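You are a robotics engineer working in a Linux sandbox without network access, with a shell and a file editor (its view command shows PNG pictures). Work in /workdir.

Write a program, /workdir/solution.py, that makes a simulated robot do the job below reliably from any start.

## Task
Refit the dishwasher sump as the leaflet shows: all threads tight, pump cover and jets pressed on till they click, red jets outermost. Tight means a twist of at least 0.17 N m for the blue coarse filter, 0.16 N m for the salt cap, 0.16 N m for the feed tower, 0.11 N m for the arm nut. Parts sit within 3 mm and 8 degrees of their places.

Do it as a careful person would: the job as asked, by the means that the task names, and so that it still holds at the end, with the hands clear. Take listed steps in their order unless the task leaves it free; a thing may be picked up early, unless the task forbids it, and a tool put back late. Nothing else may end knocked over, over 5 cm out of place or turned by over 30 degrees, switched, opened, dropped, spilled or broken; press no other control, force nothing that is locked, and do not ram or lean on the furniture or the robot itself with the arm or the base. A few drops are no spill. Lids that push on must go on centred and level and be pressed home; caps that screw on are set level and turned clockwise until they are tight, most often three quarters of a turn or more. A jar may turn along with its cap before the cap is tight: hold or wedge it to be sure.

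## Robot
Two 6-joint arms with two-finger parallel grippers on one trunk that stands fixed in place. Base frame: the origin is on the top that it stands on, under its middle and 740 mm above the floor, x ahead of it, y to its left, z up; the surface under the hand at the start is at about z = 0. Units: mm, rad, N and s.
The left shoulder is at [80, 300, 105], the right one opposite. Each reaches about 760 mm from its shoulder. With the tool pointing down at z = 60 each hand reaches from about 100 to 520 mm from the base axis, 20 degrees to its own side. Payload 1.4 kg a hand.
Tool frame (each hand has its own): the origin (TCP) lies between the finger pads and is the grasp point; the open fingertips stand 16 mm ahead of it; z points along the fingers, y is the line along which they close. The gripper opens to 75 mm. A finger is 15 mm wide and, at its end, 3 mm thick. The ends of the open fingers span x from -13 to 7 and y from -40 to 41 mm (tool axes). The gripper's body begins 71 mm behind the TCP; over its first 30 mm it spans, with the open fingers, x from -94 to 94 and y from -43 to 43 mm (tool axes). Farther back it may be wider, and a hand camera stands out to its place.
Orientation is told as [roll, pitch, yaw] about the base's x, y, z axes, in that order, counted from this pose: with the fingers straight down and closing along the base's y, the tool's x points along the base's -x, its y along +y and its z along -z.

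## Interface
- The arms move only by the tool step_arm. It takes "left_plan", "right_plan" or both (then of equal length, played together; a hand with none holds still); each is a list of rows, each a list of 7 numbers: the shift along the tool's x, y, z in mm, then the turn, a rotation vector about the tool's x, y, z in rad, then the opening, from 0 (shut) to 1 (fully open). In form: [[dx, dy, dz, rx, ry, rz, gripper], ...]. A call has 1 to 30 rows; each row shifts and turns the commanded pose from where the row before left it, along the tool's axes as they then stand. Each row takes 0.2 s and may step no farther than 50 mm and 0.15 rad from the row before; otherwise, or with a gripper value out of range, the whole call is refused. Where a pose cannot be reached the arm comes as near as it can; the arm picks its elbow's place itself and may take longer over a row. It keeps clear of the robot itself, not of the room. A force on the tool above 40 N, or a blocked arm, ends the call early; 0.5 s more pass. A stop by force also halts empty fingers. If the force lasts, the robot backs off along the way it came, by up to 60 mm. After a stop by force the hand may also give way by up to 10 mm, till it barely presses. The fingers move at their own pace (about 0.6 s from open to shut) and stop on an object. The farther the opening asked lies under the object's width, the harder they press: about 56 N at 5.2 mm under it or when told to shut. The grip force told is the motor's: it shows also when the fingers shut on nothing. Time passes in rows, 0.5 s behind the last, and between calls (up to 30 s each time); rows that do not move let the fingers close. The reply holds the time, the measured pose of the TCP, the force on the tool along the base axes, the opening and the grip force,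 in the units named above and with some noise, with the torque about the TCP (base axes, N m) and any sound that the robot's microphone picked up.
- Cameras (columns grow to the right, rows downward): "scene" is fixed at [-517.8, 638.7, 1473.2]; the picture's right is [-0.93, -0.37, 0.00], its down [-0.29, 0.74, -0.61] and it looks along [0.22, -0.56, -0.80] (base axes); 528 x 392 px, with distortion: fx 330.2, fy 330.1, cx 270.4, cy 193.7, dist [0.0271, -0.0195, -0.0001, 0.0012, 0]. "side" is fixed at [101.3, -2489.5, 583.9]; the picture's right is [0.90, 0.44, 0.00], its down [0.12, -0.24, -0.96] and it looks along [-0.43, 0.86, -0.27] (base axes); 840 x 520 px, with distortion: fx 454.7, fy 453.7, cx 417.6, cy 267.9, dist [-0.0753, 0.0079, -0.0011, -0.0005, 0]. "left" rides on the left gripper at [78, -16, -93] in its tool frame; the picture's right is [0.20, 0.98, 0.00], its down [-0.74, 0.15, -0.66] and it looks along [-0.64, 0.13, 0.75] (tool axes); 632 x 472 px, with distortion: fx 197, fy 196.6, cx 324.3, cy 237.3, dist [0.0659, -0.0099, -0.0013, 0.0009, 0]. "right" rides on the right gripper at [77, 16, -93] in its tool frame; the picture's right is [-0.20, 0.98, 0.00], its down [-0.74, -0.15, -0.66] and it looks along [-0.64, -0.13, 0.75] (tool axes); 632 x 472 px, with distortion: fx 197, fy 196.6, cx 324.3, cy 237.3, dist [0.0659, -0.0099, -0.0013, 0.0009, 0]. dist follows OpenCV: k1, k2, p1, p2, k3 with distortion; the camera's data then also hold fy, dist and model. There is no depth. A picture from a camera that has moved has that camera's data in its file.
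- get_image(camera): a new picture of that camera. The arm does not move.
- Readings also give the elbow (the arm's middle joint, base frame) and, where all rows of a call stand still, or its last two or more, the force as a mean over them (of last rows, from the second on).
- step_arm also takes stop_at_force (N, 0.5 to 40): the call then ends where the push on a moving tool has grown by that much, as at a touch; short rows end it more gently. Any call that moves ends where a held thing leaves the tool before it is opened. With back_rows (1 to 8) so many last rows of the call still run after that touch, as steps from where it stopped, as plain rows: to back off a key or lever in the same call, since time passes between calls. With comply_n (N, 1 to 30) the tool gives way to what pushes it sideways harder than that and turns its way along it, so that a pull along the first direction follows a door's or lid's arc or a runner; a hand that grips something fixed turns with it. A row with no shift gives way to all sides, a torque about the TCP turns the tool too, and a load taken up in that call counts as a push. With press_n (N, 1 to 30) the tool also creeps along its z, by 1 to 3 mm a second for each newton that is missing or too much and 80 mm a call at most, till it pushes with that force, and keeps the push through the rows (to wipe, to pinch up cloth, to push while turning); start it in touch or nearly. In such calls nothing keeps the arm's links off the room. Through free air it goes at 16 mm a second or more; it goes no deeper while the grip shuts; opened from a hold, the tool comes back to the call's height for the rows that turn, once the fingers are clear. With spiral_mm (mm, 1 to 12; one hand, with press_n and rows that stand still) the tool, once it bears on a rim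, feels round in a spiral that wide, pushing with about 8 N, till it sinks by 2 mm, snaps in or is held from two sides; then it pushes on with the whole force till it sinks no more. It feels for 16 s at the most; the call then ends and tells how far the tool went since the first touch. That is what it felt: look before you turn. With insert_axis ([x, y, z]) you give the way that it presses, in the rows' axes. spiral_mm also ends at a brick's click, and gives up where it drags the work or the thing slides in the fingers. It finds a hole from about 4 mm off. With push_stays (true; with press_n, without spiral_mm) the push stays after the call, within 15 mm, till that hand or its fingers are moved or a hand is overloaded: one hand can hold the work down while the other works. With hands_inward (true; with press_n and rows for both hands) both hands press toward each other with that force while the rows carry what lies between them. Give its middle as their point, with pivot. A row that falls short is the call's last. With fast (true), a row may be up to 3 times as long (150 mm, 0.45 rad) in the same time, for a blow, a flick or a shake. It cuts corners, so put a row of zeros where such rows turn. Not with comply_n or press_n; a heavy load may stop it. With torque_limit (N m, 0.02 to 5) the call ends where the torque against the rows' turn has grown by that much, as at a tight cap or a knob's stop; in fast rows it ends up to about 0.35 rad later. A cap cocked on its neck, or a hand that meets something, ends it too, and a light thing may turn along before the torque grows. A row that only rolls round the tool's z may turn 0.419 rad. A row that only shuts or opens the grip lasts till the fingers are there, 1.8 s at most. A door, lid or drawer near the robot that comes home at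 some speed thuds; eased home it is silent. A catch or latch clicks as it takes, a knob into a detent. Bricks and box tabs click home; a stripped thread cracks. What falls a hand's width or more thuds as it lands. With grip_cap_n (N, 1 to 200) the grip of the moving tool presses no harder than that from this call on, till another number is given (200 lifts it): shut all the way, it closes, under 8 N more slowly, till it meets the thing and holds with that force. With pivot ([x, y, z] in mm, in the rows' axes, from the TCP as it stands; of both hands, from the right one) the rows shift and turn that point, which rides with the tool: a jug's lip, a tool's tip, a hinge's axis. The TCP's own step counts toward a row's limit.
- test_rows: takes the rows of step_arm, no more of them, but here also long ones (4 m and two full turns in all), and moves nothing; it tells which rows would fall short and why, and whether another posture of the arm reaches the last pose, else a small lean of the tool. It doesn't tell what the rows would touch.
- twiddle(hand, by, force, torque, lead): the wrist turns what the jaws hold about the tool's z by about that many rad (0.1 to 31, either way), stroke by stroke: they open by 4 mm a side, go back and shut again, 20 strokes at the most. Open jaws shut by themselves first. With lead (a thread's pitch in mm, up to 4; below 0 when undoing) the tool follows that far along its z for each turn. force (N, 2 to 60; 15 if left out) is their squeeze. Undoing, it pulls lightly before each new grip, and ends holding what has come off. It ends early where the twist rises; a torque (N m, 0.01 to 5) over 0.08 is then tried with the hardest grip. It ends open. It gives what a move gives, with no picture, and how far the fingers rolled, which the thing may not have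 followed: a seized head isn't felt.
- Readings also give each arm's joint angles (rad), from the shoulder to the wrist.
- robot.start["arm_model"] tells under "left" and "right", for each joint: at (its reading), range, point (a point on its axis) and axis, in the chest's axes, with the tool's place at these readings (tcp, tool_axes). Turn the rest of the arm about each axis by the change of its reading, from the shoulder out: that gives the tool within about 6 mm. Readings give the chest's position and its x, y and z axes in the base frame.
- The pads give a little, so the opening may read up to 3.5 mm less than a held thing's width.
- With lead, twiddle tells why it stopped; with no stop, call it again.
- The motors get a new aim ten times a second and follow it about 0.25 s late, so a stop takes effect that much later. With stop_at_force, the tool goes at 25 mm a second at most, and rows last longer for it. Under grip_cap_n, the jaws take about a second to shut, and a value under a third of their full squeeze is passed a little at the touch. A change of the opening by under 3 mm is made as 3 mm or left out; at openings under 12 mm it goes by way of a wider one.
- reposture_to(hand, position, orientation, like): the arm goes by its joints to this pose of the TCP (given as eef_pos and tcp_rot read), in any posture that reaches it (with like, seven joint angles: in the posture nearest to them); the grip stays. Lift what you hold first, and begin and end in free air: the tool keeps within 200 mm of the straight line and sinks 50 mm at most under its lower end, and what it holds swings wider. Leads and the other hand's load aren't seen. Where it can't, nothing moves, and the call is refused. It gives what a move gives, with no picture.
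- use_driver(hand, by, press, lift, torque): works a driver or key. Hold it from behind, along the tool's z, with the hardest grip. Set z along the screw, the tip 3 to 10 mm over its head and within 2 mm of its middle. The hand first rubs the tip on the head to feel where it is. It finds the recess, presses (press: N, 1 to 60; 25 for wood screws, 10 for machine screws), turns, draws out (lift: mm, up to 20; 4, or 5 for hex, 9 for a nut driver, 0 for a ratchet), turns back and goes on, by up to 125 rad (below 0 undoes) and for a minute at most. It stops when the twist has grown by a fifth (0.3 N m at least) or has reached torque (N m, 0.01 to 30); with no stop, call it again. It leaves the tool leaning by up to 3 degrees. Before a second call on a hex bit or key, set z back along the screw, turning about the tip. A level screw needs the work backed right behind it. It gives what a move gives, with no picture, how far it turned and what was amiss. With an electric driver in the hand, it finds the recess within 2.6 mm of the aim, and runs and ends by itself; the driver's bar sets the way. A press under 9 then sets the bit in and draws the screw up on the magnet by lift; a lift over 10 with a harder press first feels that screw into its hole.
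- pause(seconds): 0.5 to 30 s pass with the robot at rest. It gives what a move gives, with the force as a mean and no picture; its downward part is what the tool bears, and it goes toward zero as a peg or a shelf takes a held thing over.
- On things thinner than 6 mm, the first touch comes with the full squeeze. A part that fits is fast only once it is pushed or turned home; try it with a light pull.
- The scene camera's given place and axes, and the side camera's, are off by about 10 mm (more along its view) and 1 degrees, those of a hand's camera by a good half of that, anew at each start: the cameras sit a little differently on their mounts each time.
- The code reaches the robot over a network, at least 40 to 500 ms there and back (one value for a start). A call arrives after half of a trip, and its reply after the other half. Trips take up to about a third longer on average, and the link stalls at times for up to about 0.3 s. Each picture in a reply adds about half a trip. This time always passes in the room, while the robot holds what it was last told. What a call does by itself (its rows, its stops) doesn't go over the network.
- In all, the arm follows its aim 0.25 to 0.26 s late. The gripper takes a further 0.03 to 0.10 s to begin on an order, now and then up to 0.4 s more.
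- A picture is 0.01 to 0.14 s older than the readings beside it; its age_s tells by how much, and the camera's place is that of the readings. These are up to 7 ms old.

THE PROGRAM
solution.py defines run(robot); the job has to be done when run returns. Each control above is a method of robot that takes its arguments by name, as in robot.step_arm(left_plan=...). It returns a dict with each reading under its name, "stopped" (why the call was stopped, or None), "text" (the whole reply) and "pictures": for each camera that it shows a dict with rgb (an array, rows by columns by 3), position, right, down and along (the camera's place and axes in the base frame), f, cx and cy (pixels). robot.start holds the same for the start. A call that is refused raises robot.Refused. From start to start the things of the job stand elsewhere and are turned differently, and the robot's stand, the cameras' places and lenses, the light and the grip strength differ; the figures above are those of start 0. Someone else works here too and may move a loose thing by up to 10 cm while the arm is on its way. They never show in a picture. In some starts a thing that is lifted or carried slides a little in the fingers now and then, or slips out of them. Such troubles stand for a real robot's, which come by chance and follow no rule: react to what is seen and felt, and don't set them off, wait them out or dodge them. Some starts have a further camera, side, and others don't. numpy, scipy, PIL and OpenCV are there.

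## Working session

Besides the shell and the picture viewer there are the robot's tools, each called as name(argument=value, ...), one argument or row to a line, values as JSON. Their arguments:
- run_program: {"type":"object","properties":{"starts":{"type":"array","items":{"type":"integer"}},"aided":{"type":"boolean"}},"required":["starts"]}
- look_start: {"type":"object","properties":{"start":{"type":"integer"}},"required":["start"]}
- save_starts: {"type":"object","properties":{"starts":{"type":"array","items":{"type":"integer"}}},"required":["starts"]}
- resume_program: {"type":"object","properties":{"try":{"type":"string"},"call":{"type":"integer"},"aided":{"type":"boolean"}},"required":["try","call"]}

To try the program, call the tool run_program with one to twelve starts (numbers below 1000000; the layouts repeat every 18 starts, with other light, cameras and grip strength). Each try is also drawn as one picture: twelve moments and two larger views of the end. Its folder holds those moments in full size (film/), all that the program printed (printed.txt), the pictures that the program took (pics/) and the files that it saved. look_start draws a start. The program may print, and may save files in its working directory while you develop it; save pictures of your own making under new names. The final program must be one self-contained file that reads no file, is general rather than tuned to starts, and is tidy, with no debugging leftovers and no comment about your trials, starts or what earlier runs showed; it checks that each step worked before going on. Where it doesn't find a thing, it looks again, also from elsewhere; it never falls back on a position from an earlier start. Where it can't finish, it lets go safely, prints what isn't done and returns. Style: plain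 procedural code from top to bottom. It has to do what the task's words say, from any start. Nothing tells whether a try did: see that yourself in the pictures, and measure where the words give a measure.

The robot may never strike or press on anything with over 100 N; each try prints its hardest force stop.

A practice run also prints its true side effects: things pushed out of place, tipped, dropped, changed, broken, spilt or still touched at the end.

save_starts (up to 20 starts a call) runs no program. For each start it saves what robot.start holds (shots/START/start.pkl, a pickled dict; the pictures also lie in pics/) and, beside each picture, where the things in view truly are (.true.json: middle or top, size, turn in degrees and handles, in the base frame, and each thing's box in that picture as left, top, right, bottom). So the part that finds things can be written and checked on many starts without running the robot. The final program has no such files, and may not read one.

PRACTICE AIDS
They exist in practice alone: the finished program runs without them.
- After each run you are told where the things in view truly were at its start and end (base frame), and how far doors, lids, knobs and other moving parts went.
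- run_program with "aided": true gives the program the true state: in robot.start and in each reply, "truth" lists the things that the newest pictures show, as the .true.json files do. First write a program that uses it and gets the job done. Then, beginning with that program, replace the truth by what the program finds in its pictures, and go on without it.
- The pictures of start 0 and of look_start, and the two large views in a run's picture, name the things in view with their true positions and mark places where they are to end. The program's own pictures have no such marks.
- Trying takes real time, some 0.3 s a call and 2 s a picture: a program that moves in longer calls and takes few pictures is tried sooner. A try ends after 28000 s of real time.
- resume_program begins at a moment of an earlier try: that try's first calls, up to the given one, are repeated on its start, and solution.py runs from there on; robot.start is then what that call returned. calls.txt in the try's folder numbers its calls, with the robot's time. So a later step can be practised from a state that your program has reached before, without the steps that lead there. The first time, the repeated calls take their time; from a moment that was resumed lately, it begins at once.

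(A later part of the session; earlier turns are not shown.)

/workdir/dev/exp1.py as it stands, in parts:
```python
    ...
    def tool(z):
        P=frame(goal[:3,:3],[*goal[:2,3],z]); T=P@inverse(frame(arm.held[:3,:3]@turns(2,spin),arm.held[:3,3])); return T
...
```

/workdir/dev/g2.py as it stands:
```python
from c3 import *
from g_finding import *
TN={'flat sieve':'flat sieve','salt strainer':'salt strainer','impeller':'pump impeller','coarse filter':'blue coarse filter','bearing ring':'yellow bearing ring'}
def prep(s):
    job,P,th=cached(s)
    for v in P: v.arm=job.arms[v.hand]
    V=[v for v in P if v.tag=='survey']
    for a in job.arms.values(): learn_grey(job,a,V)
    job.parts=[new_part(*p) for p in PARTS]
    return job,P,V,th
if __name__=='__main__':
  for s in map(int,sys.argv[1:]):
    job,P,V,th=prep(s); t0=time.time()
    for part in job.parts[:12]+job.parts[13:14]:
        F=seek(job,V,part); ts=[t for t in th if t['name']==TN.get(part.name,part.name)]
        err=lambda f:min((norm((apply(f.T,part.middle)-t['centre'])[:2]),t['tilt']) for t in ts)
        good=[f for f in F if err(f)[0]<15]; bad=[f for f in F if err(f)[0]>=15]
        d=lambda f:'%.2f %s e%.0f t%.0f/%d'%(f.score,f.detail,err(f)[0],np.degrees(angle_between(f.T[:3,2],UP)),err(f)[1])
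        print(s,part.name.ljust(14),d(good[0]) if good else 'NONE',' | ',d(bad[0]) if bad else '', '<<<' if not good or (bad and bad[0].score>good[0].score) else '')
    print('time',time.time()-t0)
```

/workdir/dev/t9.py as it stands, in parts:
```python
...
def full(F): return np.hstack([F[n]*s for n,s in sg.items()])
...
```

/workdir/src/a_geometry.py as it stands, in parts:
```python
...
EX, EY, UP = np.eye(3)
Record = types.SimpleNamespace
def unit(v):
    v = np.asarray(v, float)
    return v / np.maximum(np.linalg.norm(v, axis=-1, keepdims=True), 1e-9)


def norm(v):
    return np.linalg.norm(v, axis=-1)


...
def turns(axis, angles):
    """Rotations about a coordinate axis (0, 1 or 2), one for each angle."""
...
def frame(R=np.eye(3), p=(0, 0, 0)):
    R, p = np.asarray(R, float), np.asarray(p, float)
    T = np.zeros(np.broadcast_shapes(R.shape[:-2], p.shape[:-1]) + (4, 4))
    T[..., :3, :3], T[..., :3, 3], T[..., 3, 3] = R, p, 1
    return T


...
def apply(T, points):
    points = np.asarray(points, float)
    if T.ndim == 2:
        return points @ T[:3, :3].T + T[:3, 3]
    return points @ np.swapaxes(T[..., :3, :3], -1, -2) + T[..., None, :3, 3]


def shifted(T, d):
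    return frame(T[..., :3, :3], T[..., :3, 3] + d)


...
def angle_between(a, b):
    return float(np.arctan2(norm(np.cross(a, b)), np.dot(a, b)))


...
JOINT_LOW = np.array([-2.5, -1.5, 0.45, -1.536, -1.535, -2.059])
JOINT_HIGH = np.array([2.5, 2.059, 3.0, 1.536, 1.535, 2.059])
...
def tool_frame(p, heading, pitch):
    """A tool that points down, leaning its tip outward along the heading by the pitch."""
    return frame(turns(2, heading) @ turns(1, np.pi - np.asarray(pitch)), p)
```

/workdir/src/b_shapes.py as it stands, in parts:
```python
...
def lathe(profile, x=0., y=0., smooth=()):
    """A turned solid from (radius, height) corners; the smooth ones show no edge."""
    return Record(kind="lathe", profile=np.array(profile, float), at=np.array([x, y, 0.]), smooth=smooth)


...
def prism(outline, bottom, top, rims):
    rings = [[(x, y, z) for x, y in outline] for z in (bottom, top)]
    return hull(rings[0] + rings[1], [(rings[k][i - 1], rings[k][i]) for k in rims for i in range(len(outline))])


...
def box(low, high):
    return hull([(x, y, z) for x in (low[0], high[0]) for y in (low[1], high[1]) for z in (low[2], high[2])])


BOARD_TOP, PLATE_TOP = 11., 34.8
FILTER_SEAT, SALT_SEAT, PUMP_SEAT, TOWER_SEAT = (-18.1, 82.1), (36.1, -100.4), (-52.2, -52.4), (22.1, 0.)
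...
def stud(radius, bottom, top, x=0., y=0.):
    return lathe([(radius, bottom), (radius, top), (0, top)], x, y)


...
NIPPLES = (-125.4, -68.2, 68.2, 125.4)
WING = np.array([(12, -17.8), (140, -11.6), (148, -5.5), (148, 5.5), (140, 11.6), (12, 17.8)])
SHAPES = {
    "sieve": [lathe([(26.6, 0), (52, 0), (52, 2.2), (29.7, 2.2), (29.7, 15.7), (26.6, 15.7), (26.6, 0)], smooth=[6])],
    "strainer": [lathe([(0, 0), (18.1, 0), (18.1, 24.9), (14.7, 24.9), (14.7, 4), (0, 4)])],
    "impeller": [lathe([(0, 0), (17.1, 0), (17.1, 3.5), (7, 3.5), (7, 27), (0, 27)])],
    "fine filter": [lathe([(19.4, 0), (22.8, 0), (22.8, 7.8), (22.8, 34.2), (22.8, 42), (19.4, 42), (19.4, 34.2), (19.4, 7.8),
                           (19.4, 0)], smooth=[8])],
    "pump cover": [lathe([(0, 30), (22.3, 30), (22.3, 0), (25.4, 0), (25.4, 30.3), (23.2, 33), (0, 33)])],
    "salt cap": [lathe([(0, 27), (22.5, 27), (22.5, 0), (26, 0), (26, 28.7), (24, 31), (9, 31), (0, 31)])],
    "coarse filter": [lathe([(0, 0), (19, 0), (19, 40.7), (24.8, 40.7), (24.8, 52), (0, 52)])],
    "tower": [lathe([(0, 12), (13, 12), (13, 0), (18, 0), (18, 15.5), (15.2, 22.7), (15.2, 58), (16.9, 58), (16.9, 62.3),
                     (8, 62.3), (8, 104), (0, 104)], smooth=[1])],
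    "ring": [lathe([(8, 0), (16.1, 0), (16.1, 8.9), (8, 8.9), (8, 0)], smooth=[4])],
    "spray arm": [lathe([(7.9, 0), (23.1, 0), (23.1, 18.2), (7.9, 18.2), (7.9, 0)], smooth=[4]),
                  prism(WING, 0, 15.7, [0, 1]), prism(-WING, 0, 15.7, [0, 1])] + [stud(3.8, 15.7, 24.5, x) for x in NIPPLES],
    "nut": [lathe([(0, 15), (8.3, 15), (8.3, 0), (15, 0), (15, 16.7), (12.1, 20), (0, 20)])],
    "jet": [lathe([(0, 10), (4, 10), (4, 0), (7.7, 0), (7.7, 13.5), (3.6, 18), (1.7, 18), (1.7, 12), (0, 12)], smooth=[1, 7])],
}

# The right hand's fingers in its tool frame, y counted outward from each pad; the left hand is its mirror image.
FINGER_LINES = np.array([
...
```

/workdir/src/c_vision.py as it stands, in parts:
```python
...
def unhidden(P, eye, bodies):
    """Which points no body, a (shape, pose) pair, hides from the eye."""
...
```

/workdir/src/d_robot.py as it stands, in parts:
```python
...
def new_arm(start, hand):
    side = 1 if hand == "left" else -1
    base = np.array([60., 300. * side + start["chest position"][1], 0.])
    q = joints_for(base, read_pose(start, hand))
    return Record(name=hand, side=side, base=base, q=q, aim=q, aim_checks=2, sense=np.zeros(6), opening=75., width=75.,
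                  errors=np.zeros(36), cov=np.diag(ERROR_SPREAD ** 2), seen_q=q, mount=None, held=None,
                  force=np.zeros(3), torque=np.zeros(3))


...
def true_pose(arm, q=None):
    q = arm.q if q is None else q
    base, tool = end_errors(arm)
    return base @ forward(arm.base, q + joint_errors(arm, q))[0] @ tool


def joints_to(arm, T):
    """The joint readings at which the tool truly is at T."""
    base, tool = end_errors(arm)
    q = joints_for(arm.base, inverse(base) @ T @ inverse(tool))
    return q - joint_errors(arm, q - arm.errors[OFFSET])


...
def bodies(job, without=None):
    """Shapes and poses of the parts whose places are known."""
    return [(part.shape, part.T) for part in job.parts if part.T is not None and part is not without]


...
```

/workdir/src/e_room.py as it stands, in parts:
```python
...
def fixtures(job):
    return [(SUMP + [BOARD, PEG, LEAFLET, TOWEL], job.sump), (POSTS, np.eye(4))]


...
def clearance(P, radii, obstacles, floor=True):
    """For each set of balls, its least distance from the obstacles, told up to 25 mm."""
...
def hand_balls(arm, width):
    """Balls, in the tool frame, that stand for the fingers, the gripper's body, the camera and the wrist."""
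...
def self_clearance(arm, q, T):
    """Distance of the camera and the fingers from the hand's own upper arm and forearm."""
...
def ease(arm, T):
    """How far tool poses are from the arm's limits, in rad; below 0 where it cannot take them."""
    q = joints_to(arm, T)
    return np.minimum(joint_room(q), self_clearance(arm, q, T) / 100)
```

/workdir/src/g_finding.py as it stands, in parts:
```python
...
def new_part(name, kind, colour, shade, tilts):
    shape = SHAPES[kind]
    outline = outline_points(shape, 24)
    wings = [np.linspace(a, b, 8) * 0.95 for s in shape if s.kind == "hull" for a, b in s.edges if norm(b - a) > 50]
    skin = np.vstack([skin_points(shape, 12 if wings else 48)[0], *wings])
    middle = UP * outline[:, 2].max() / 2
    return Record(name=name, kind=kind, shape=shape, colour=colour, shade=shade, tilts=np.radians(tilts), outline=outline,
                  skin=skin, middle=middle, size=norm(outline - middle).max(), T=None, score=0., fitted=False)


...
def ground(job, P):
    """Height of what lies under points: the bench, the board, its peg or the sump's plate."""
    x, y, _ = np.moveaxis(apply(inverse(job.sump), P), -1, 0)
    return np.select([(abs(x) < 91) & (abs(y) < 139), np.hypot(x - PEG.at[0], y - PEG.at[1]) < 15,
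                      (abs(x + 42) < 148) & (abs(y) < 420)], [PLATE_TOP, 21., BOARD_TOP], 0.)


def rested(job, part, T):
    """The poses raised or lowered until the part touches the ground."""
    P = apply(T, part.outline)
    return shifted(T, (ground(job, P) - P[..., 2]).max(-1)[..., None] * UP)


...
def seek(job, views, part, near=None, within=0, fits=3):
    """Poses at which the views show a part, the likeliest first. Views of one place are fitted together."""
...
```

```bash
cd /workdir; python - <<'E'
s=open('src/b_shapes.py').read()
a=s.index('SHAPES = {'); b=s.index("# The right hand's fingers")
s=s[:a]+'''SHAPES = {
    "sieve": [lathe([(27, 0), (52.5, 0), (52.5, 1.8), (29.8, 1.8), (29.8, 15.6), (27, 15.6), (27, 0)], smooth=[6])],
    "strainer": [lathe([(0, 0), (18.2, 0), (18.2, 24.6), (14.8, 24.6), (14.8, 3.8), (0, 3.8)])],
    "impeller": [lathe([(0, 0), (17.1, 0), (17.1, 3.4), (7, 3.4), (7, 26.8), (0, 26.8)])],
    "fine filter": [lathe([(20, 0), (23.1, 0), (23.1, 7.8), (23.1, 34), (23.1, 41.8), (20, 41.8), (20, 34), (20, 7.8), (20, 0)],
                          smooth=[8])],
    "pump cover": [lathe([(0, 30), (22.3, 30), (22.3, 0), (25.7, 0), (25.7, 30), (24.2, 33.1), (0, 33.1)])],
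    "salt cap": [lathe([(0, 27), (22.5, 27), (22.5, 0), (26.5, 0), (26.5, 28.6), (24.6, 31.3), (9.3, 31.3), (0, 31.3)])],
    "coarse filter": [lathe([(0, 0), (19, 0), (19, 41.1), (25.2, 41.1), (25.2, 51.7), (0, 51.7)])],
    "tower": [lathe([(0, 12), (13.1, 12), (13.1, 0), (18.5, 0), (18.5, 15.2), (15.3, 22.9), (15.3, 58.3), (17.1, 58.3),
                     (17.1, 62.4), (8.1, 62.4), (8.1, 103.8), (0, 103.8)], smooth=[1])],
    "ring": [lathe([(8.4, 0), (16.2, 0), (16.2, 8.5), (8.4, 8.5), (8.4, 0)], smooth=[4])],
    "spray arm": [lathe([(8.2, 0), (23.1, 0), (23.1, 18.2), (8.2, 18.2), (8.2, 0)], smooth=[4]),
                  prism(WING, 0, 15.7, [0, 1]), prism(-WING, 0, 15.7, [0, 1])] + [stud(3.8, 15.7, 24.5, x) for x in NIPPLES],
    "nut": [lathe([(0, 15), (8.3, 15), (8.3, 0), (15.3, 0), (15.3, 16.7), (12.3, 20.1), (0, 20.1)])],
    "jet": [lathe([(0, 10), (4.2, 10), (4.2, 0), (7.9, 0), (7.9, 13.4), (4.1, 18), (1.4, 18), (1.4, 12), (0, 12)], smooth=[1, 7])],
}

'''+s[b:]
open('src/b_shapes.py','w').write(s)
E
cat > src/h_planning.py <<'E'
from g_finding import *

# ---------------------------------------------------------------- choosing grasps and ways

# Points of the pads, in the tool frame, that a part's axis may pass through.
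DEEP, TIP, CORNER = (-1.4, 0, 5), (1, 0, 11), (3.2, 0, 12.3)
TIP_CORNERS = np.array([(7.5, 0, 15.5), (-5, 0, 15.5)])
# Where a part is taken: half width, height of the lowest fingertip, place along the part, pad, greatest lean, cost.
GRIPS = {
    "sieve": [(29.8, 4.5, 0, TIP, 50, 0)],
    "strainer": [(18.2, 15.2, 0, TIP, 60, 0), (18.2, 6, 0, TIP, 180, .2)],
    "impeller": [(7, 15, 0, TIP, 115, 0)],
    "fine filter": [(23.1, 22, 0, DEEP, 180, 0), (23.1, 29, 0, TIP, 70, .2)],
    "pump cover": [(25.7, 10, 0, DEEP, 180, 0), (25.7, 19, 0, TIP, 60, .3)],
    "salt cap": [(26.5, 9, 0, DEEP, 180, 0), (26.5, 17, 0, TIP, 60, .3)],
    "coarse filter": [(25.2, 41, 0, TIP, 180, 0)],
    "tower": [(17.1, 50, 0, DEEP, 135, 0)],
    "ring": [(16.2, 1.3, 0, CORNER, 50, 0)],
    "spray arm": [(23.1, 3, 0, TIP, 50, 0)] + [(16.3, 3, x, TIP, 50, .8) for x in (-45, 45)]
                 + [(13.7, 3, x, TIP, 50, 2) for x in (-96, 96)],
    "nut": [(15.3, 5, 0, TIP, 180, 0)],
    "jet": [(7.9, 3, 0, TIP, 180, 0), (7.9, 4.5, 0, CORNER, 180, .3)],
}
SPINS = frame(turns(2, np.arange(24) * np.pi / 12))
BARRED = 1e3


def grasps_of(part):
    """The ways to hold a part: the tool's frame in the part's, the width and a cost."""
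    grasps = []
    for half, tip, along, pad, most, cost in GRIPS[part.kind]:
        for lean in np.radians([a for a in np.arange(-175, 181, 5) if abs(a) <= most and (abs(a) < 70 or a % 10 == 0)]):
            height = tip + max(3.5, ((TIP_CORNERS - pad) @ (np.sin(lean), 0, np.cos(lean))).max())
            G = tool_frame((along, 0, height), 0, lean)
            grasps.append(Record(T=shifted(G, -G[:3, :3] @ pad), width=2 * half, cost=cost))
    return grasps


def backed_off(T, distance):
    """Tool poses drawn back, half upward and half along the fingers."""
    return shifted(T, distance * unit(UP - T[..., :3, 2]))


def surroundings(job, arm, without=None):
    """Everything that a hand has to keep clear of."""
    other = true_pose(next(a for a in job.arms.values() if a is not arm))
    return fixtures(job) + bodies(job, without) + [([box((-110, -60, -230), (110, 60, 20))], other)]


def strain(arm, T):
    """The cost of tool poses for the arm's limits."""
    room = ease(arm, T)
    return np.where(room > 0.05, 2 * np.clip(1 - room / 0.35, 0, 1) ** 2, BARRED)


def pose_costs(job, arm, part, T, width, raised):
    """The cost of tool poses at a part, and of the raised ones from which they are reached."""
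    costs = np.where(T[..., 2, 2] < 0.2, 0., BARRED)
    balls, radii = hand_balls(arm, width)
    free = costs < BARRED
    costs[free] = np.where((T[free][:, 2, :3] @ balls.T + T[free][:, 2, 3:] - radii).min(1) > 0.5, 0, BARRED)
    for poses in (T, raised):
        free = costs < BARRED
        costs[free] = np.maximum(costs[free], strain(arm, poses[free]))
    free = costs < BARRED
    if free.any():
        room = clearance(apply(T[free], balls), radii, surroundings(job, arm, part))
        wrist = np.abs(joints_to(arm, T[free])[:, 4:])
        costs[free] += np.where(room > 0.5, 1.5 * np.clip(1 - room / 3.5, 0, 1) ** 2, BARRED) + 0.1 * (wrist ** 2).sum(1)
    return costs


def level_spun(part, T):
    """A part's poses with all the turns about its axis that look alike."""
    if part.kind == "spray arm":
        return T[..., None, :, :] @ SPINS[::12]
    axis = T[..., :3, 2]
    side = unit(np.cross(UP, axis) + 1e-3 * EY)
    side = unit(side - axis * (side * axis).sum(-1, keepdims=True))
    return frame(np.stack([np.cross(side, axis), side, axis], -1), T[..., :3, 3])[..., None, :, :] @ SPINS


def resting_costs(job, arm, part, places, G, width):
    """Tool poses and costs for taking or leaving a part at places with grasps G, at the best turn for each."""
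    T = level_spun(part, places)[:, None] @ G[None, :, None]
    costs = pose_costs(job, arm, part, T, width, backed_off(T, 40))
    best = costs.argmin(-1)
    return np.take_along_axis(T, best[..., None, None, None], 2)[:, :, 0], costs.min(-1)


def seat_costs(job, arm, part, G, width):
    """For each grasp: the part's pose on its seat at the best turn, the cost, and the range of turn round it."""
    seat = seat_of(job, part)
    poses = seat.T @ SPINS
    T = poses[None] @ G[:, None]
    costs = pose_costs(job, arm, part, T, width, shifted(T, (seat.rim + 14 - seat.T[2, 3]) * UP))
    costs += 0.6 * (np.arccos(-G[:, None, 2, 2].clip(-1, 1)) / 0.9) ** 2
    if part.kind == "spray arm":
        costs += 1.5 * np.abs(poses[:, 0, 0]) ** 0.5
    span = np.zeros(costs.shape)
    if seat.twist:
        for k in range(1, 5):
            span += (span == k - 1) & (np.maximum(np.roll(costs, k, 1), np.roll(costs, -k, 1)) < np.minimum(costs + 1.5, BARRED))
        costs += np.array([BARRED, 4, 1.2, 0.3, 0])[span.astype(int)]
    best = costs.argmin(1)
    return poses[best], costs.min(1), span[np.arange(len(G)), best] * np.pi / 12


def free_places(job, part):
    """Resting poses on level ground, clear of other things, where a part can be put down to be taken anew."""
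    spots = np.array([(x, y, 0) for x in range(170, 480, 20) for y in range(-520, 641, 20)], float)
    reach = 20 if part.kind == "spray arm" else min(part.size, 40) + 8
    ring = reach * np.vstack([0 * UP, SPINS[::3, :3, 0]])
    under = ground(job, spots[:, None] + ring)
    spots[:, 2] = under[:, 0]
    obstacles = fixtures(job) + bodies(job, part)
    spots = spots[(np.ptp(under, axis=1) == 0) & (under[:, 0] <= BOARD_TOP)]
    spots = spots[clearance(spots[:, None] + 2 * ring * (1, 1, 0) + 14 * UP, 0, obstacles, floor=False) > 2]
    chosen = [spots[norm(spots - apply(part.T, part.middle)).argmin()]]
    while len(chosen) < 14:
        chosen.append(spots[norm(spots[:, None] - chosen).min(1).argmax()])
    tilts = [t for t in part.tilts if t < 3 and t <= angle_between(part.T[:3, 2], UP) + 0.3]
    Rs = np.vstack([SPINS[:12 if part.kind == "spray arm" else 1, :3, :3] if t == 0 else SPINS[::2, :3, :3] @ turns(1, t)
                    for t in tilts])
    places = rested(job, part, frame(Rs, np.array(chosen)[:, None] - Rs @ part.middle).reshape(-1, 4, 4))
    outlines = apply(places, np.vstack([part.outline[::5], part.skin]))
    level = np.ptp(ground(job, outlines[:, None] + 8 * SPINS[::6, None, :3, 0]), axis=(1, 2)) == 0
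    return places[level & (clearance(outlines + 12 * UP, 0, obstacles, floor=False) > 8)]


def plan(job, part, gap):
    """The first move of the cheapest way to bring a part to its seat, putting it down in between where needed."""
    grasps, arms = grasps_of(part), list(job.arms.values())
    G, widths = np.array([g.T for g in grasps]), np.array([g.width for g in grasps])
    own = np.array([g.cost for g in grasps]) + 2.5

    def at(places, spare):
        poses, costs = np.zeros((len(places), 2, len(G), 4, 4)), np.zeros((len(places), 2, len(G)))
        for k, arm in enumerate(arms):
            for width in set(widths):
                same = widths == width
                poses[:, k, same], costs[:, k, same] = resting_costs(job, arm, part, places, G[same], min(width + 2 * spare, 75))
        return poses, costs

    (picks,), (pick_costs,) = at(part.T[None], gap)
    for k, T in part.failed:
        pick_costs[k] += 2 * np.exp(-norm((picks[k] - T)[:, :3, :3].reshape(-1, 9)) ** 2 / 0.1)
    onward = np.array([seat_costs(job, arm, part, G, widths.max() + 7)[1] for arm in arms])
    targets = np.full(onward.shape, -1)
    if (pick_costs + own + onward).min() > 6.5:
        places = free_places(job, part)
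        costs = at(places, 7)[1] + 0.5 * (places[:, 2, 2] < 0.9)[:, None, None]
        costs += norm(places[:, :3, 3] - part.T[:3, 3])[:, None, None] / 1000
        direct = onward
        for _ in range(4 * bool(len(places))):
            through = costs + (costs + own + onward).min((1, 2))[:, None, None]
            targets, onward = np.where(through.min(0) < direct, through.argmin(0), -1), np.minimum(through.min(0), direct)
    total = pick_costs + own + onward
    k, g = np.unravel_index(total.argmin(), total.shape)
    if total[k, g] < BARRED:
        return Record(arm=arms[k], hand=k, pick=picks[k, g], width=widths[g], opening=min(widths[g] + 2 * gap, 75),
                      place=places[targets[k, g]] if targets[k, g] >= 0 else None, cost=total[k, g], G=G[g])


def look_poses(job, arm, part, point):
    """Two tool poses from which the hand's camera sees a place well and from different sides, and their cost."""
    bearing = np.arctan2(*(point - arm.base)[1::-1])
    roll, pitch, x, z = [a.ravel() for a in np.meshgrid(np.radians([-100, -70, -35, 0, 35, 70, 100]), np.radians(range(-25, 66, 15)),
                                                        (5, 45, 90), (55, 85, 125, 180))]
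    T = tool_frame(point, bearing + roll, pitch)
    T = shifted(T, -T[:, :3, 0] * x[:, None] - T[:, :3, 2] * z[:, None])
    sight = (T @ arm.mount)[:, :3, 3] - point
    costs = strain(arm, T) + abs(norm(sight) - 130 - part.size) / 70 + 3 * (unit(sight)[:, 2] - 0.88) ** 2 + 0.15 * roll ** 2
    balls, radii = hand_balls(arm, 75)
    free = np.flatnonzero(costs < BARRED)
    free = free[clearance(apply(T[free], balls), radii, surroundings(job, arm) + [([stud(60, -20, 25)], frame(p=point))]) > 15]
    around, blockers = point + 12 * np.array([EX, -EX, EY, -EY, 0 * UP]), fixtures(job) + bodies(job, part)
    free = free[np.argsort(costs[free])[:60]]
    for i in free:
        costs[i] += 3 * np.mean(~unhidden(around, point + sight[i], blockers))
    if not len(free):
        return [], BARRED
    first = free[costs[free].argmin()]
    apart = norm(unit(sight[free]) - unit(sight[first]))
    second = free[(costs[free] + 8 * (0.35 - apart).clip(0) + 0.3 * abs(roll[free] - roll[first])).argmin()]
    return [T[first], T[second]], costs[first] + costs[second]


def way_to(job, arm, T):
    """Joint readings along a short way to a pose that keeps the hand, and what it holds, clear of everything."""
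    goal, t = joints_to(arm, T), np.linspace(0, 1, 21)[1:, None]
    bumps = np.array([(0, -lift, fold, lift * level - fold * level, 0, 0)
                      for lift in (0, .07, .15, .25, .4, .6) for fold in (0, .2, .45) for level in (0, 1)])
    paths = []
    for wait in (0, 0.2):
        share = np.clip((t - wait) / (1 - 2 * wait), 0, 1)
        paths += list(arm.q + share * (goal - arm.q) + bumps[:, None] * np.minimum(1, 5 * np.minimum(t, 1 - t)))
    paths = np.array(paths)
    paths = paths.clip(np.minimum(JOINT_LOW + 0.04, goal), np.maximum(JOINT_HIGH - 0.04, goal))
    poses = true_pose(arm, paths)
    balls, radii = hand_balls(arm, max(arm.opening, arm.width))
    if arm.load is not None:
        load = apply(arm.held, np.vstack([arm.load.outline[::4], arm.load.skin]))
        balls, radii = np.vstack([balls, load]), np.r_[radii, np.zeros(len(load))]
    room = clearance(apply(poses, balls), radii, surroundings(job, arm, arm.load))
    start = clearance(apply(true_pose(arm), balls)[None], radii, surroundings(job, arm, arm.load))[0]
    wanted = np.minimum(20, np.minimum(start + 60 * t[:, 0], room[:, -1:] + 60 * (1 - t[:, 0])))
    length = norm(np.diff(poses[..., :3, 3], axis=1, prepend=np.broadcast_to(true_pose(arm)[:3, 3], (len(paths), 1, 3)))).sum(1)
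    costs = length / 100 + ((wanted - room).clip(0) ** 2).max(1) / 15 + (-self_clearance(arm, paths, poses)).clip(0).max(1) / 4
    return paths[costs.argmin()]
E
cat > src/g2_seats.py <<'E'
E
rm src/g2_seats.py
python - <<'E'
s=open('/workdir/src/h_planning.py').read()
s=s.replace("def grasps_of(part):",'''# A part's place on the sump, the height of its foot there, that of the rim that it has to find,
# the height at which it comes to bear, and the twist that tightens it.
SEATS = {
    "sieve": (FILTER_SEAT, PLATE_TOP, 49.6, PLATE_TOP, 0), "strainer": (SALT_SEAT, PLATE_TOP, 47.8, PLATE_TOP, 0),
    "impeller": (PUMP_SEAT, PLATE_TOP, 52.5, PLATE_TOP, 0), "fine filter": (FILTER_SEAT, PLATE_TOP, 50.5, PLATE_TOP, 0),
    "pump cover": (PUMP_SEAT, PLATE_TOP, 61.8, 40, 0), "salt cap": (SALT_SEAT, 35, 59.7, 44, 0.16),
    "coarse filter": (FILTER_SEAT, 37, 76.8, 44, 0.17), "tower": (TOWER_SEAT, 35, 47.5, 44, 0.16),
    "ring": (TOWER_SEAT, 97.2, 138.8, 97.2, 0), "spray arm": (TOWER_SEAT, 106, 138.8, 106, 0),
    "nut": (TOWER_SEAT, 124.4, 138.8, 133, 0.11),
}


def part_of(job, kind):
    return next(part for part in job.parts if part.kind == kind)


def seat_of(job, part):
    """Where a part belongs, going by what it sits on."""
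    if part.kind == "jet":
        T = apply(part_of(job, "spray arm").T, (part.nipple, 0, 15.7))
        return Record(T=frame(p=T), rim=T[2] + 8.8, bearing=T[2] + 4, twist=0)
    at, foot, rim, bearing, twist = SEATS[part.kind]
    centre = apply(part_of(job, "tower").T, 100 * UP) if foot > 90 else apply(job.sump, (*at, 0))
    return Record(T=frame(p=(*centre[:2], foot)), rim=rim, bearing=bearing, twist=twist)


def grasps_of(part):''').replace("BARRED = 1e3\n\n\n","BARRED = 1e3\n")
open('/workdir/src/h_planning.py','w').write(s)
s=open('/workdir/src/g_finding.py').read()
s=s.replace("T=None, score=0., fitted=False)","T=None, score=0., fitted=False, failed=[])")
open('/workdir/src/g_finding.py','w').write(s)
s=open('/workdir/src/d_robot.py').read()
s=s.replace("mount=None, held=None,","mount=None, load=None, held=None, grey=(.15, -.05),")
open('/workdir/src/d_robot.py','w').write(s)
E
cd dev; cat > p0.py <<'E'
from g2 import *
# poses of all parts per layout, from close views
out={}
for s in (1,2,4,5,6,7,11,12,13,14,16,17):
    job,P,V,th=prep(s); used=[]
    for part in job.parts:
        ts=[t for t in th if t['name']==TN.get(part.name,part.name) and not any(norm(t['centre']-u)<8 for u in used)]
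        if not ts: print(s,part.name,'none'); continue
        t=ts[0]; used.append(t['centre'])
        if t['tilt']==0: part.T=frame(turns(2,np.radians(t['yaw'])),[*t['centre'][:2],t['foot_top_z'][0]]); continue
        v=min([v for v in P if v.tag==t['name']],key=lambda v:norm(v.tool[:3,3]-t['centre']))
        F=seek(job,[v],part,t['centre'],50,fits=12); T=F[0].T
        if part.kind=='fine filter' and t['tilt']>80 and T[1,2]<0: T=T@frame(turns(0,np.pi),(0,0,41.8))
        part.T=shifted(T,t['centre']-apply(T,part.middle)); print(s,part.name,t['tilt'],round(np.degrees(angle_between(T[:3,2],UP))),T[:3,2].round(2))
    out[s]=job
pickle.dump(out,open('../tmp/jobs.pkl','wb'))
E
python p0.py | head -70
```

```text
1 impeller 27 25 [-0.4  0.   0.9]
1 feed tower 91 91 [-0.2 -1.  -0. ]
2 pump cover 15 17 [-0.3 -0.1  1. ]
2 salt cap 16 16 [ 0.  -0.3  1. ]
2 feed tower 91 91 [ 0.9 -0.4 -0. ]
4 feed tower 87 89 [-0.5 -0.9  0. ]
4 green jet 90 90 [-0.1 -1.   0. ]
4 red jet 134 134 [ 0.7  0.2 -0.7]
5 fine filter 24 23 [ 0.4 -0.   0.9]
5 salt cap 16 16 [ 0.  -0.3  1. ]
5 feed tower 91 92 [-1.   0.2 -0. ]
5 green jet 134 134 [ 0.7  0.  -0.7]
6 fine filter 90 90 [-0.1  1.   0. ]
6 feed tower 91 91 [-0.1 -1.  -0. ]
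6 green jet 90 90 [ 0.2  1.  -0. ]
7 feed tower 80 83 [-0.7 -0.7  0.1]
7 red jet 134 134 [-0.3 -0.6 -0.7]
11 feed tower 91 91 [-0.9  0.5 -0. ]
11 spray arm 17 17 [-0.3  0.   1. ]
12 fine filter 90 90 [0.1 1.  0. ]
12 salt cap 24 25 [ 0.4 -0.   0.9]
13 impeller 26 26 [-0.4  0.   0.9]
13 fine filter 20 19 [-0.   0.3  0.9]
13 feed tower 80 82 [ 0.  -1.   0.1]
14 coarse filter 82 82 [-0.1  1.   0.1]
14 feed tower 91 90 [ 1.  -0.2  0. ]
14 arm nut 23 24 [-0.4  0.   0.9]
14 green jet 134 134 [ 0.7  0.  -0.7]
14 red jet 90 90 [-0.  1.  0.]
16 impeller 32 32 [-0.5 -0.   0.8]
16 fine filter 18 19 [ 0.3 -0.   0.9]
16 pump cover 16 16 [-0.3  0.   1. ]
16 coarse filter 82 82 [-0.   1.   0.1]
16 feed tower 91 91 [-0.2  1.  -0. ]
16 red jet 90 90 [ 1. -0. -0.]
17 pump cover 13 13 [-0.2  0.   1. ]
17 coarse filter 82 82 [-0.   1.   0.1]
17 feed tower 80 81 [ 0.5 -0.8  0.2]
17 spray arm 23 20 [-0.3 -0.   0.9]
```

```bash
cd /workdir; ls; wc -l src/*.py dev/*.py; cat src/a_geometry.py src/b_shapes.py
```

```text
dev
pics
runs
shots
solution.py
src
start0
tmp
   135 src/a_geometry.py
    95 src/b_shapes.py
   218 src/c_vision.py
   154 src/d_robot.py
    79 src/e_room.py
   118 src/f_motion.py
   261 src/g_finding.py
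   234 src/h_planning.py
    50 dev/ba.py
    30 dev/c1.py
    10 dev/c2.py
     8 dev/c3.py
    12 dev/c4.py
    20 dev/c5.py
     8 dev/c6.py
    22 dev/calib.py
    24 dev/cam.py
    36 dev/dbg.py
   217 dev/eng.py
   161 dev/exp1.py
    29 dev/f1.py
    63 dev/f2.py
    49 dev/f3.py
    19 dev/g1.py
    18 dev/g10.py
    42 dev/g11.py
    20 dev/g2.py
     8 dev/g3.py
    14 dev/g4.py
    22 dev/g5.py
     9 dev/g6.py
     5 dev/g7.py
    12 dev/g8.py
    14 dev/g9.py
     9 dev/k1.py
    18 dev/k2.py
    10 dev/k3.py
    22 dev/k4.py
    33 dev/kin.py
    14 dev/l1.py
    82 dev/lib0.py
    16 dev/p0.py
    45 dev/shapes.py
    11 dev/sheet.py
    15 dev/t1.py
    15 dev/t10.py
    12 dev/t2.py
    18 dev/t3.py
    64 dev/t4.py
    19 dev/t5.py
    19 dev/t6.py
    13 dev/t7.py
    51 dev/t8.py
    25 dev/t9.py
     5 dev/v1.py
    19 dev/v2.py
  2751 total
import types

import cv2
import numpy as np
from scipy.spatial.transform import Rotation

# ---------------------------------------------------------------- frames

EX, EY, UP = np.eye(3)
Record = types.SimpleNamespace


def unit(v):
    v = np.asarray(v, float)
    return v / np.maximum(np.linalg.norm(v, axis=-1, keepdims=True), 1e-9)


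def norm(v):
    return np.linalg.norm(v, axis=-1)


def turn(w):
    return cv2.Rodrigues(np.asarray(w, float))[0]


def turns(axis, angles):
    """Rotations about a coordinate axis (0, 1 or 2), one for each angle."""
    c, s = np.cos(angles), np.sin(angles)
    i, j = (axis + 1) % 3, (axis + 2) % 3
    R = np.zeros(np.shape(angles) + (3, 3))
    R[..., axis, axis], R[..., i, i], R[..., j, j], R[..., j, i], R[..., i, j] = 1, c, c, s, -s
    return R


def turn_vector(R):
    return Rotation.from_matrix(R).as_rotvec()


def frame(R=np.eye(3), p=(0, 0, 0)):
    R, p = np.asarray(R, float), np.asarray(p, float)
    T = np.zeros(np.broadcast_shapes(R.shape[:-2], p.shape[:-1]) + (4, 4))
    T[..., :3, :3], T[..., :3, 3], T[..., 3, 3] = R, p, 1
    return T


def inverse(T):
    R = np.swapaxes(T[..., :3, :3], -1, -2)
    return frame(R, -(R @ T[..., :3, 3:])[..., 0])


def apply(T, points):
    points = np.asarray(points, float)
    if T.ndim == 2:
        return points @ T[:3, :3].T + T[:3, 3]
    return points @ np.swapaxes(T[..., :3, :3], -1, -2) + T[..., None, :3, 3]


def shifted(T, d):
    return frame(T[..., :3, :3], T[..., :3, 3] + d)


def nudged(T, d):
    return frame(turn(d[3:]) @ T[:3, :3], T[:3, 3] + d[:3])


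def difference(A, B):
    return np.r_[A[:3, 3] - B[:3, 3], turn_vector(A[:3, :3] @ B[:3, :3].T)]


def swung(T, centre, w):
    """The frame turned by the rotation vector w about a point."""
    R = turn(w)
    return frame(R @ T[:3, :3], centre + R @ (T[:3, 3] - centre))


def aligning(a, b):
    """The least rotation vector that takes direction a to direction b."""
    c = np.cross(a, b)
    return unit(c if norm(c) > 1e-9 else np.cross(a, (0.6, 0.8, 0))) * np.arctan2(norm(c), np.dot(a, b))


def angle_between(a, b):
    return float(np.arctan2(norm(np.cross(a, b)), np.dot(a, b)))


# ---------------------------------------------------------------- arm kinematics

SHOULDER, UPPER_ARM, FOREARM, FOREARM_BEND, WRIST = (20., 104.9), 264., 252.24, 0.2402, 74.05
HAND = np.array([44., 0., 166.2])
JOINT_LOW = np.array([-2.5, -1.5, 0.45, -1.536, -1.535, -2.059])
JOINT_HIGH = np.array([2.5, 2.059, 3.0, 1.536, 1.535, 2.059])


def forward(base, q):
    """Tool frame, joint points and joint axes for joint angles (the last axis of q)."""
    yaw = turns(2, q[..., 0])
    out, side = yaw[..., 0], yaw[..., 1]

    def link(length, angle):
        return length * (np.sin(angle)[..., None] * out + np.cos(angle)[..., None] * UP)

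    pitch = q[..., 1] + q[..., 2] + q[..., 3]
    shoulder = base + SHOULDER[0] * out + SHOULDER[1] * UP
    elbow = shoulder + link(UPPER_ARM, q[..., 1])
    wrist = elbow + link(FOREARM, q[..., 1] + q[..., 2] - FOREARM_BEND)
    centre = wrist + link(WRIST, pitch)
    carrier = yaw @ turns(1, pitch)
    R = carrier @ turns(0, q[..., 4]) @ turns(2, q[..., 5])
    points = np.stack([base + 0 * out, shoulder, elbow, wrist, centre, centre], -2)
    axes = np.stack([UP + 0 * out, side, side, side, carrier[..., 0], R[..., 2]], -2)
    return frame(R, centre + R @ HAND), points, axes


def joints_for(base, T):
    """Joint angles for tool frames; beyond the arm's length the elbow angle leaves its range."""
    centre = T[..., :3, 3] - T[..., :3, :3] @ HAND - base
    yaw = np.arctan2(centre[..., 1], centre[..., 0])
    M = turns(2, -yaw) @ T[..., :3, :3]
    pitch = np.arctan2(M[..., 0, 2], M[..., 2, 2]) % (2 * np.pi)
    r = np.hypot(centre[..., 0], centre[..., 1]) - SHOULDER[0] - WRIST * np.sin(pitch)
    z = centre[..., 2] - SHOULDER[1] - WRIST * np.cos(pitch)
    bend = np.arccos(np.clip((r * r + z * z - UPPER_ARM ** 2 - FOREARM ** 2) / (2 * UPPER_ARM * FOREARM), -1, 1))
    lift = np.arctan2(r, z) - np.arctan2(FOREARM * np.sin(bend), UPPER_ARM + FOREARM * np.cos(bend))
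    return np.stack([yaw, lift, bend + FOREARM_BEND, pitch - lift - bend - FOREARM_BEND,
                     -np.arcsin(M[..., 1, 2].clip(-1, 1)), np.arctan2(M[..., 1, 0], M[..., 1, 1])], -1)


def joint_room(q):
    """How far, in rad, the joint nearest to a limit is from it."""
    return np.minimum(q - JOINT_LOW, JOINT_HIGH - q).min(-1)


def tool_frame(p, heading, pitch):
    """A tool that points down, leaning its tip outward along the heading by the pitch."""
    return frame(turns(2, heading) @ turns(1, np.pi - np.asarray(pitch)), p)
from a_geometry import *
from scipy.spatial import ConvexHull

# ---------------------------------------------------------------- shapes (mm)


def lathe(profile, x=0., y=0., smooth=()):
    """A turned solid from (radius, height) corners; the smooth ones show no edge."""
    return Record(kind="lathe", profile=np.array(profile, float), at=np.array([x, y, 0.]), smooth=smooth)


def hull(points, edges=()):
    """A convex solid, with the straight edges of it that pictures show."""
    points = np.array(points, float)
    return Record(kind="hull", points=points, at=points.mean(0), edges=np.array(edges, float).reshape(-1, 2, 3),
                  planes=np.unique(ConvexHull(points).equations.round(6), axis=0))


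def prism(outline, bottom, top, rims):
    rings = [[(x, y, z) for x, y in outline] for z in (bottom, top)]
    return hull(rings[0] + rings[1], [(rings[k][i - 1], rings[k][i]) for k in rims for i in range(len(outline))])


def rounded(a, b, r):
    return [(sx * (a - r) + r * np.cos(t), sy * (b - r) + r * np.sin(t))
            for k, (sx, sy) in enumerate([(1, 1), (-1, 1), (-1, -1), (1, -1)])
            for t in np.radians(90 * k + np.arange(0, 91, 15))]


def box(low, high):
    return hull([(x, y, z) for x in (low[0], high[0]) for y in (low[1], high[1]) for z in (low[2], high[2])])


BOARD_TOP, PLATE_TOP = 11., 34.8
FILTER_SEAT, SALT_SEAT, PUMP_SEAT, TOWER_SEAT = (-18.1, 82.1), (36.1, -100.4), (-52.2, -52.4), (22.1, 0.)


def collar(seat, outer, inner, top):
    return lathe([(outer, PLATE_TOP), (outer, top), (inner, top), (inner, PLATE_TOP)], *seat)


def stud(radius, bottom, top, x=0., y=0.):
    return lathe([(radius, bottom), (radius, top), (0, top)], x, y)


SUMP = [prism(rounded(94, 142, 31), BOARD_TOP, 31, [0]), prism(rounded(90.3, 138.3, 27.3), BOARD_TOP, PLATE_TOP, [1]),
        collar(FILTER_SEAT, 26.4, 23.4, 49.6), collar(SALT_SEAT, 21.9, 18.2, 47.8), collar(PUMP_SEAT, 21.9, 19.1, 45.9),
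        stud(12.9, PLATE_TOP, 47.5, *TOWER_SEAT), stud(2.9, PLATE_TOP, 52.5, *PUMP_SEAT)]

NIPPLES = (-125.4, -68.2, 68.2, 125.4)
WING = np.array([(12, -17.8), (140, -11.6), (148, -5.5), (148, 5.5), (140, 11.6), (12, 17.8)])
SHAPES = {
    "sieve": [lathe([(27, 0), (52.5, 0), (52.5, 1.8), (29.8, 1.8), (29.8, 15.6), (27, 15.6), (27, 0)], smooth=[6])],
    "strainer": [lathe([(0, 0), (18.2, 0), (18.2, 24.6), (14.8, 24.6), (14.8, 3.8), (0, 3.8)])],
    "impeller": [lathe([(0, 0), (17.1, 0), (17.1, 3.4), (7, 3.4), (7, 26.8), (0, 26.8)])],
    "fine filter": [lathe([(20, 0), (23.1, 0), (23.1, 7.8), (23.1, 34), (23.1, 41.8), (20, 41.8), (20, 34), (20, 7.8), (20, 0)],
                          smooth=[8])],
    "pump cover": [lathe([(0, 30), (22.3, 30), (22.3, 0), (25.7, 0), (25.7, 30), (24.2, 33.1), (0, 33.1)])],
    "salt cap": [lathe([(0, 27), (22.5, 27), (22.5, 0), (26.5, 0), (26.5, 28.6), (24.6, 31.3), (9.3, 31.3), (0, 31.3)])],
    "coarse filter": [lathe([(0, 0), (19, 0), (19, 41.1), (25.2, 41.1), (25.2, 51.7), (0, 51.7)])],
    "tower": [lathe([(0, 12), (13.1, 12), (13.1, 0), (18.5, 0), (18.5, 15.2), (15.3, 22.9), (15.3, 58.3), (17.1, 58.3),
                     (17.1, 62.4), (8.1, 62.4), (8.1, 103.8), (0, 103.8)], smooth=[1])],
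    "ring": [lathe([(8.4, 0), (16.2, 0), (16.2, 8.5), (8.4, 8.5), (8.4, 0)], smooth=[4])],
    "spray arm": [lathe([(8.2, 0), (23.1, 0), (23.1, 18.2), (8.2, 18.2), (8.2, 0)], smooth=[4]),
                  prism(WING, 0, 15.7, [0, 1]), prism(-WING, 0, 15.7, [0, 1])] + [stud(3.8, 15.7, 24.5, x) for x in NIPPLES],
    "nut": [lathe([(0, 15), (8.3, 15), (8.3, 0), (15.3, 0), (15.3, 16.7), (12.3, 20.1), (0, 20.1)])],
    "jet": [lathe([(0, 10), (4.2, 10), (4.2, 0), (7.9, 0), (7.9, 13.4), (4.1, 18), (1.4, 18), (1.4, 12), (0, 12)], smooth=[1, 7])],
}

# The right hand's fingers in its tool frame, y counted outward from each pad; the left hand is its mirror image.
FINGER_LINES = np.array([
    [(7.8, 2.5, 12.4), (7.9, 7.2, -14.7), (8.3, 24.2, -56.2), (8.6, 23.9, -64.3), (7.2, .3, 12.3), (7, .8, -10),
     (7, 3.1, -50), (7.6, 3.2, -63.6), (-4.8, .1, 11), (-16.2, -.1, -4.3), (-46.6, 2, -37.2)],
    [(8.1, 1.2, 12.1), (8.6, 5.7, -15), (8.3, 21.2, -50.8), (6.6, 23.2, -62.4), (5.6, .1, 14.6), (6.3, 1, -10),
     (6.7, 3.2, -50), (8.2, 3.2, -62.7), (-4.5, -.2, 14.1), (-17.9, 0, -.8), (-48.6, 2.1, -35.3)]])
FINGER_EDGES = [(0, 1), (1, 2), (2, 3), (0, 4), (5, 6), (8, 9), (9, 10)]


def finger_wires(width, mirror):
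    edges = []
    for lines, side, extra in zip(FINGER_LINES, (1, -1), ((3, 7), (4, 8))):
        corners = (lines + (0, width / 2, 0)) * (1, side * mirror, 1)
        edges += [corners[[i, j]] for i, j in FINGER_EDGES + [extra]]
    return [Record(kind="wires", edges=np.array(edges), at=np.zeros(3))]


def gripper_solids(width):
    """What of the gripper can hide things from its camera."""
    sections = [(15.5, -6, 0, 3), (-14.7, -29, 0.3, 8), (-54, -70, 2, 25.5), (-70, -80, 2, 25.5)]
    solids = [box((-94, -50, -110), (10, 50, -60))]
    for side in (1, -1):
        rings = [[(x, side * (y + width / 2), z) for x in (back, 9) for y in (inner, outer)]
                 for z, back, inner, outer in sections]
        solids += [hull(rings[0] + rings[1]), hull(rings[1] + rings[2] + rings[3])]
    return solids
```

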